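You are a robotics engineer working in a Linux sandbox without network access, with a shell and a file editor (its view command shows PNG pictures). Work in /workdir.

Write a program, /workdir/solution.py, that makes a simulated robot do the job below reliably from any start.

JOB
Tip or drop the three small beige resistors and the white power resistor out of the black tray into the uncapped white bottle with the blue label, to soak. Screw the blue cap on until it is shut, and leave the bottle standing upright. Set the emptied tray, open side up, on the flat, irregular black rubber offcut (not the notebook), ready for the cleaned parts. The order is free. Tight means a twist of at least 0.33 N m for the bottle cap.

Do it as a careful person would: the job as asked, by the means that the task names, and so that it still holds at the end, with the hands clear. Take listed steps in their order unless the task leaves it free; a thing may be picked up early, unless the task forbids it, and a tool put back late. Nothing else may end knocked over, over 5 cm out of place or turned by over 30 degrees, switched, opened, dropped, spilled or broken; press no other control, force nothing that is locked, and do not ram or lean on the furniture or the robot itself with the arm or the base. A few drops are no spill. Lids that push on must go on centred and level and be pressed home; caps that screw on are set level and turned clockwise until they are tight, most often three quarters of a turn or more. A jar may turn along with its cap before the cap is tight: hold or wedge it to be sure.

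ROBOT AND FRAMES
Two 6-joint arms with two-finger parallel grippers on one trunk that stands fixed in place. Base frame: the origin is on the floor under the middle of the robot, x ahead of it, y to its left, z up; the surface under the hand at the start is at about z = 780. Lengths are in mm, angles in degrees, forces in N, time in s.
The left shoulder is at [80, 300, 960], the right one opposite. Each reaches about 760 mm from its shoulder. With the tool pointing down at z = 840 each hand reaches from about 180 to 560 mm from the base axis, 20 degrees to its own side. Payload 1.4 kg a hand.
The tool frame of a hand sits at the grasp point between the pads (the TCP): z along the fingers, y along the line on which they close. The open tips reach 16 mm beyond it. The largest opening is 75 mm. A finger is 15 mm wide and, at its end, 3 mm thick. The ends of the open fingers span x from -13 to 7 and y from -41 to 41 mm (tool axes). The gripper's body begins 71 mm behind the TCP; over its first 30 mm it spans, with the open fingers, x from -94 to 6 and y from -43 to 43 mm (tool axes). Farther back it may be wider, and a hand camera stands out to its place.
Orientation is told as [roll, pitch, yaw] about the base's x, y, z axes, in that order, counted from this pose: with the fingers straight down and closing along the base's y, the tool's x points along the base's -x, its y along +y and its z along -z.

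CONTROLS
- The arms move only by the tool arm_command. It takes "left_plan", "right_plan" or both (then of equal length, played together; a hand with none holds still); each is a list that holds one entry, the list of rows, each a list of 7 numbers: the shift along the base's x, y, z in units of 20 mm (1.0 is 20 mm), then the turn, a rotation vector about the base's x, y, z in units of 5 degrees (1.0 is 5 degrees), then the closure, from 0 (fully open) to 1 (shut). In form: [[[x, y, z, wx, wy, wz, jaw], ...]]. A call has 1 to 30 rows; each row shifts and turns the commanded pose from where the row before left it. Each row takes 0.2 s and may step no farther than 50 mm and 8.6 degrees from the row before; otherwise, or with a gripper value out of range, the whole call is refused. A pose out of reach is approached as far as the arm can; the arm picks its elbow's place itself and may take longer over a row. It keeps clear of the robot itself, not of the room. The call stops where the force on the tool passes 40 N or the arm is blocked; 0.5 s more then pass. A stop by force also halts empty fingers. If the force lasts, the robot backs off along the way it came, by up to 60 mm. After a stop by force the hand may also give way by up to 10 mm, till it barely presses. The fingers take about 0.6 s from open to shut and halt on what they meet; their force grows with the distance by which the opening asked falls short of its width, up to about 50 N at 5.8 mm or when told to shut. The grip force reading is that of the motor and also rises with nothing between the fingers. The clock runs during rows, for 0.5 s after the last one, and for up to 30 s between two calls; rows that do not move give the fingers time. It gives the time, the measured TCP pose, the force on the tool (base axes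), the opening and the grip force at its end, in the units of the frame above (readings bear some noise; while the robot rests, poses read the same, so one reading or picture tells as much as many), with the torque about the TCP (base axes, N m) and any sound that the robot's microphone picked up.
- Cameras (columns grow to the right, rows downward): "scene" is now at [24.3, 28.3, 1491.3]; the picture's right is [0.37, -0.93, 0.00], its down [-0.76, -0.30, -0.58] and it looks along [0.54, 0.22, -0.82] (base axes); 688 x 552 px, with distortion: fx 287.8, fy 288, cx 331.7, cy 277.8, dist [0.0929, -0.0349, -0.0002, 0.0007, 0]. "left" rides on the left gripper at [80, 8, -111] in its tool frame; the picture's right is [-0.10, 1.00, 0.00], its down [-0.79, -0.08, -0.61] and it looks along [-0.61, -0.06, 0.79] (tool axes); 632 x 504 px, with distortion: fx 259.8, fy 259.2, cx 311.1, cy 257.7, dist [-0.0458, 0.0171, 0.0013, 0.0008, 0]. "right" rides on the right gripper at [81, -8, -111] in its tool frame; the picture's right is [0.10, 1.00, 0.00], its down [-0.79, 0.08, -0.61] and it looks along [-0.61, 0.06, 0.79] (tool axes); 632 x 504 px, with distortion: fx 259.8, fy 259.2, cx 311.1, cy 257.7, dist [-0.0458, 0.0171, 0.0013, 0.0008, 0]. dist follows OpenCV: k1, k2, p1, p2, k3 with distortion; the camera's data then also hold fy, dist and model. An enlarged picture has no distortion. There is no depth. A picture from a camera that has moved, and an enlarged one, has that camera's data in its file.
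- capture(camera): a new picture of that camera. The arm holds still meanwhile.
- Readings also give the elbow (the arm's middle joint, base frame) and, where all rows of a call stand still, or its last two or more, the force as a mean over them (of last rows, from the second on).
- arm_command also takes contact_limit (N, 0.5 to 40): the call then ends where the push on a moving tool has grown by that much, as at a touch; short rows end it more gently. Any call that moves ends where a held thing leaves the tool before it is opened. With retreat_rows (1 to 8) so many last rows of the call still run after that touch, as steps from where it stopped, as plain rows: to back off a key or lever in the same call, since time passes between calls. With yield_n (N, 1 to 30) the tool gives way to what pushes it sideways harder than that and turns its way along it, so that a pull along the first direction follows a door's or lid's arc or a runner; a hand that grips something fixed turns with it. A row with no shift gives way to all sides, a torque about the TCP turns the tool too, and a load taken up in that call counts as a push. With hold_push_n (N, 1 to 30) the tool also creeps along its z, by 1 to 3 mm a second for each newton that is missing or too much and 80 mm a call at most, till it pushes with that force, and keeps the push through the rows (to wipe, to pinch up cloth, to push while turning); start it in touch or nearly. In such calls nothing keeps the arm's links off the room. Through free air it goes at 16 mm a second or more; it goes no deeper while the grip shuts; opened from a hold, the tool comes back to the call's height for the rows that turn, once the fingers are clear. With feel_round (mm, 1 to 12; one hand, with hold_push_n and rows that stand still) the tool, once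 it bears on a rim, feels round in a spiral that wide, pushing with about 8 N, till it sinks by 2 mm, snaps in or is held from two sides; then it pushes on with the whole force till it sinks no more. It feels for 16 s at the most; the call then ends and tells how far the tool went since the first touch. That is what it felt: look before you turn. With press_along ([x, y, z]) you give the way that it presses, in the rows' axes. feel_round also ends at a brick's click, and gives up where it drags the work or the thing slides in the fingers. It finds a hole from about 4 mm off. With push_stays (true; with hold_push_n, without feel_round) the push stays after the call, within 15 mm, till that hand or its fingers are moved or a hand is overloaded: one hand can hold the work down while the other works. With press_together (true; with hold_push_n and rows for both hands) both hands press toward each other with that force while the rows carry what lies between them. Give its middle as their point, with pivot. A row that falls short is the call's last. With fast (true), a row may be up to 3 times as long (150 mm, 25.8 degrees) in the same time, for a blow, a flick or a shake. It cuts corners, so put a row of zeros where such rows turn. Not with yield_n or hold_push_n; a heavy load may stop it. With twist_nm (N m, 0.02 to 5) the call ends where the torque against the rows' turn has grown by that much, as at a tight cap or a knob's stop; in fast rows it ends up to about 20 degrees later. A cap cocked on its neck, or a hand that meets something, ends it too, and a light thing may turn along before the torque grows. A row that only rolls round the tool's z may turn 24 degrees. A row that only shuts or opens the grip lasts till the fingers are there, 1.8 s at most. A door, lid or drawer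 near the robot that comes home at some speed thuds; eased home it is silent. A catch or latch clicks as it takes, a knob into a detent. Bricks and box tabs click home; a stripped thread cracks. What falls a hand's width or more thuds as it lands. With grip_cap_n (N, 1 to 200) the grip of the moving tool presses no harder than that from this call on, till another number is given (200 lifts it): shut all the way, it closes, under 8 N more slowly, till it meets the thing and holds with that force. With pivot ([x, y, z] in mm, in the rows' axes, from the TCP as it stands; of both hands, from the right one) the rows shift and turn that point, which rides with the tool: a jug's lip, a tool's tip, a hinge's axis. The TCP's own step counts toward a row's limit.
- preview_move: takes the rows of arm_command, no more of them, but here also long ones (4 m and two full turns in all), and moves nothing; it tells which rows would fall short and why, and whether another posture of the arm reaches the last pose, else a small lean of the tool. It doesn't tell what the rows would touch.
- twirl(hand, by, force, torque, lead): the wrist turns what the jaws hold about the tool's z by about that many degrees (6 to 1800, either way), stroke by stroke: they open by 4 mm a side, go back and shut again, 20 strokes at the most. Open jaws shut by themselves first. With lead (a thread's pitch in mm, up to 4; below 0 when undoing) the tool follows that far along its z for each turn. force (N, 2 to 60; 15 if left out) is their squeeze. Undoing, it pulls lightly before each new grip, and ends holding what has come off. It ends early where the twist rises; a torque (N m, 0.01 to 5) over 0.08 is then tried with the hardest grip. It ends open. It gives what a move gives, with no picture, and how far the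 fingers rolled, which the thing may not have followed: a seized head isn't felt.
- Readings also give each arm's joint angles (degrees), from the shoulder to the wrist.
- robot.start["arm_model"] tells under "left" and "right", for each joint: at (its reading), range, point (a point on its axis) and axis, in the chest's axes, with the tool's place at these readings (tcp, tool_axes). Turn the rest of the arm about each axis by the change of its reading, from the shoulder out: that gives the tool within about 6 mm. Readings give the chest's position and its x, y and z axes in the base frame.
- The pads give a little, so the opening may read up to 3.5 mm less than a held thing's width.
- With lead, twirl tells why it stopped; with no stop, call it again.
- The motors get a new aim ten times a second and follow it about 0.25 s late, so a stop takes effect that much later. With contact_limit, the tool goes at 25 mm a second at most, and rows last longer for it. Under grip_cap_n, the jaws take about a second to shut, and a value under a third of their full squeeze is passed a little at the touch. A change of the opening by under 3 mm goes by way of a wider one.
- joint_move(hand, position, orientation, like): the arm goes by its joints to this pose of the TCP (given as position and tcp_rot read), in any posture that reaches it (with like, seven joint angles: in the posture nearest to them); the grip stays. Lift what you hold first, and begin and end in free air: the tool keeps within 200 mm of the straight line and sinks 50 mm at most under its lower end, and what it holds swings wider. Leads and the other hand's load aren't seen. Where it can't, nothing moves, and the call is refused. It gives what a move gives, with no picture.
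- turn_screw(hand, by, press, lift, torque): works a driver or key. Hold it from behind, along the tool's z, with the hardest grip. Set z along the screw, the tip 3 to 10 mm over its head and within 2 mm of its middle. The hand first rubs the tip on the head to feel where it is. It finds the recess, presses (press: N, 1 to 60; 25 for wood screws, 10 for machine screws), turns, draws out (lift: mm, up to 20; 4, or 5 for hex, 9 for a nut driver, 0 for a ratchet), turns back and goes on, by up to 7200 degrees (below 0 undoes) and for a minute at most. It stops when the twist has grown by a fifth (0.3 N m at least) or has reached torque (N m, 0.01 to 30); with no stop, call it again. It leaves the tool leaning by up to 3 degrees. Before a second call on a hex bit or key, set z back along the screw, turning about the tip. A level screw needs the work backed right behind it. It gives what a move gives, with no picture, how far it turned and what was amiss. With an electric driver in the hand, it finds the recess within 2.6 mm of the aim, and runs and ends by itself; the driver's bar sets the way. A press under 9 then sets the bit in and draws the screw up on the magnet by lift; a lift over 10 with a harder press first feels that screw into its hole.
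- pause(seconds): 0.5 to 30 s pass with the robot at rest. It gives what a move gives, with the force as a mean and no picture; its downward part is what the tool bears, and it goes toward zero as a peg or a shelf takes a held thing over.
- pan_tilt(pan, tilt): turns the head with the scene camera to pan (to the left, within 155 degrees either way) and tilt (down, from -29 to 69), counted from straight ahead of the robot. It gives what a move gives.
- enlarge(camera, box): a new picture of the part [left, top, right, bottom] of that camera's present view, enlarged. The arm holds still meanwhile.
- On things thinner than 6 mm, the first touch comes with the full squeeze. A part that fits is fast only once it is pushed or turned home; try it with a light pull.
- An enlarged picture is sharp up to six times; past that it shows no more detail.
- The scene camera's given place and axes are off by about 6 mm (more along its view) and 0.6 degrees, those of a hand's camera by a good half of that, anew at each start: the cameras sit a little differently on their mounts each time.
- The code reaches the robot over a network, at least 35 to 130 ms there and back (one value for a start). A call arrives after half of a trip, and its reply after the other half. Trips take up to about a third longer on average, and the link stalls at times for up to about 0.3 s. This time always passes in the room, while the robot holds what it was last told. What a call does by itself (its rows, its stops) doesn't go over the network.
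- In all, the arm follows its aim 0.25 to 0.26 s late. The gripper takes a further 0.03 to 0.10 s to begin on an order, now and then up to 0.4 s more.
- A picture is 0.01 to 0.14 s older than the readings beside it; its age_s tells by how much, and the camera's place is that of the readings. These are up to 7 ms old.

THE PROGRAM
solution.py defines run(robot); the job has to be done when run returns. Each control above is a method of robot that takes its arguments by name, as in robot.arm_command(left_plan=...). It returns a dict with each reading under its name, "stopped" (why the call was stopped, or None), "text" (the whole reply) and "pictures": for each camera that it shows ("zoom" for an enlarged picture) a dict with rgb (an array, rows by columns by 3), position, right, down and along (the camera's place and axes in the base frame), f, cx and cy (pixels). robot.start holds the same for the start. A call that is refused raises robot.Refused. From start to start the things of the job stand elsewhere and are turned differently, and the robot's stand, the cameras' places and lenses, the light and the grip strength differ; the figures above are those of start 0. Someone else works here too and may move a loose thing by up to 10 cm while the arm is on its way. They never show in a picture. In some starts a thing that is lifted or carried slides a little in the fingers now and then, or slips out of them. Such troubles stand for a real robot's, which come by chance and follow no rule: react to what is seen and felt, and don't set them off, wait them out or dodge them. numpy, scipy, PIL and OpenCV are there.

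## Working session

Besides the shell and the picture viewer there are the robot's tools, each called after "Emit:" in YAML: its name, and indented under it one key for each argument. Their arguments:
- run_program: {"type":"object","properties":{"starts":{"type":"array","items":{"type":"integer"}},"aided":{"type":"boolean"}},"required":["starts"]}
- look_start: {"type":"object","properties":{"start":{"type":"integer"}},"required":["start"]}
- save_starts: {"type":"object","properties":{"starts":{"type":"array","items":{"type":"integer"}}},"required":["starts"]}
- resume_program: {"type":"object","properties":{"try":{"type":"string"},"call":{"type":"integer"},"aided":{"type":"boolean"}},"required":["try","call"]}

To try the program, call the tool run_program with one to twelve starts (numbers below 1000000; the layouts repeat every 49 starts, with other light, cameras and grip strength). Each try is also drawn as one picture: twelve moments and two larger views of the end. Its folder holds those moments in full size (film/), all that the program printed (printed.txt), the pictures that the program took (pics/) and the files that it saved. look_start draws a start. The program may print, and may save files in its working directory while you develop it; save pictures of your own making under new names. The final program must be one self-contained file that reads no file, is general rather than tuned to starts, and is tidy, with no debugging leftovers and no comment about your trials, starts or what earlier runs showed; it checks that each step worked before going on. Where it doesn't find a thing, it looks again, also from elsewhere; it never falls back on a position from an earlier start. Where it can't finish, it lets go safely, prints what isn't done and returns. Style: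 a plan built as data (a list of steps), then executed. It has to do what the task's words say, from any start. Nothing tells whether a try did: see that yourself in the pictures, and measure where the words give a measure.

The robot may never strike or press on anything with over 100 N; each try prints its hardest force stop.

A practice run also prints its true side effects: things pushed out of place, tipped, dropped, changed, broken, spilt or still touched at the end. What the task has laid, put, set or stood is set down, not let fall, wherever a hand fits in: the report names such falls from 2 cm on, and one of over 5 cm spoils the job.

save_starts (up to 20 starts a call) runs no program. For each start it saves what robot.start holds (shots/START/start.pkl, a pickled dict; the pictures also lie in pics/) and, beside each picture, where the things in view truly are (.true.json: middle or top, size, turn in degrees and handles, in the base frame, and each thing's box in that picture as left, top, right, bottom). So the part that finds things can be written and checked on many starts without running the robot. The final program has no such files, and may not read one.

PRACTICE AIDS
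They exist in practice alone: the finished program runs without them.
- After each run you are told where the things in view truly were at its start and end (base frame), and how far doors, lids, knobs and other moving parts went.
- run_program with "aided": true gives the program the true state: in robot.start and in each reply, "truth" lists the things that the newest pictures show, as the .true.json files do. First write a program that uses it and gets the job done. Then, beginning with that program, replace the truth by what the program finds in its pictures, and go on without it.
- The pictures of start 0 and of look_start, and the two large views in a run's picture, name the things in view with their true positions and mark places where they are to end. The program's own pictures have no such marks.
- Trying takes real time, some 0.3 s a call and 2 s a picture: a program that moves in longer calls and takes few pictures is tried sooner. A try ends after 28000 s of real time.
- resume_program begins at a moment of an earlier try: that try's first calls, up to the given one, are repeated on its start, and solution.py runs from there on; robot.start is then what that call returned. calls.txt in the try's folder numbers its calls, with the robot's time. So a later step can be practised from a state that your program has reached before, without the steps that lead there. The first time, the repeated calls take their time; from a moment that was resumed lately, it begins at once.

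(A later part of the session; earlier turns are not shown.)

View /workdir/v/a.png

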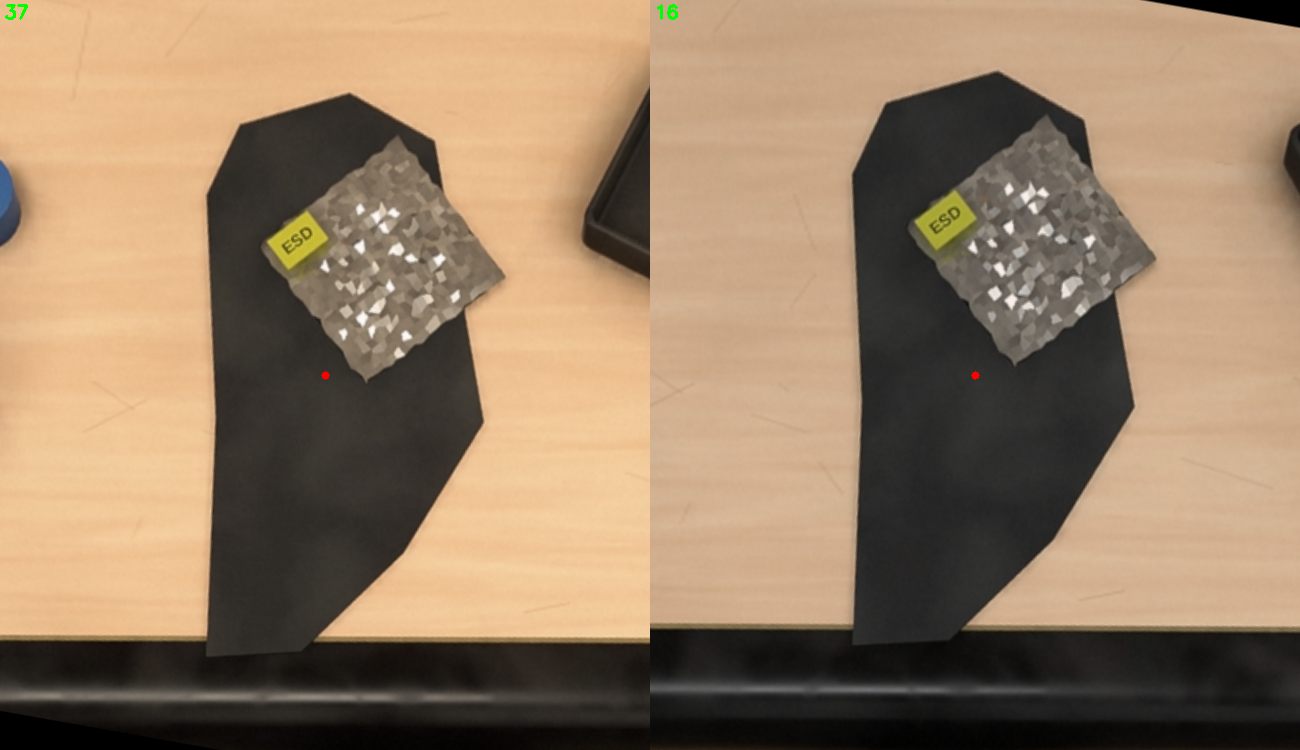

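Emit:
look_start:
  start: 19

```text
time_s: 0.0
left_position: [397.9, 303.1, 885.7]
left_tcp_rot: [0.4, -0.2, 0.1]
left_contact_force: [0.2, 0.6, -1.4]
left_torque: [0.02, 0.02, 0.0]
left_gripper_width: 75.0
left_grip_force: 0.1
left_joint angles: [-0.3, 26.7, 0.0, 93.2, 59.9, 90.4, -0.2]
left_elbow: [198.0, 301.0, 1195.8]
right_position: [397.7, -302.3, 884.4]
right_tcp_rot: [-0.3, -0.2, 0.2]
right_contact_force: [-0.7, 0.5, 0.5]
right_torque: [0.01, 0.01, -0.01]
right_gripper_width: 75.0
right_grip_force: 0.1
right_joint angles: [-0.2, 26.8, 0.0, 93.3, 59.8, 90.3, -0.3]
right_elbow: [198.9, -299.8, 1196.0]
chest position: [-0.1, -0.1, 959.8]
chest axes: [[1.0, 0.0, 0.0], [0.0, 1.0, 0.0], [0.0, 0.0, 1.0]]
head pan, tilt: [-10.1, 62.7]
pictures: runs/014_start19/pics/000_scene.png, runs/014_start19/pics/000_right.png, runs/014_start19/pics/000_left.png
```

View /workdir/runs/014_start19/pics/000_scene.png

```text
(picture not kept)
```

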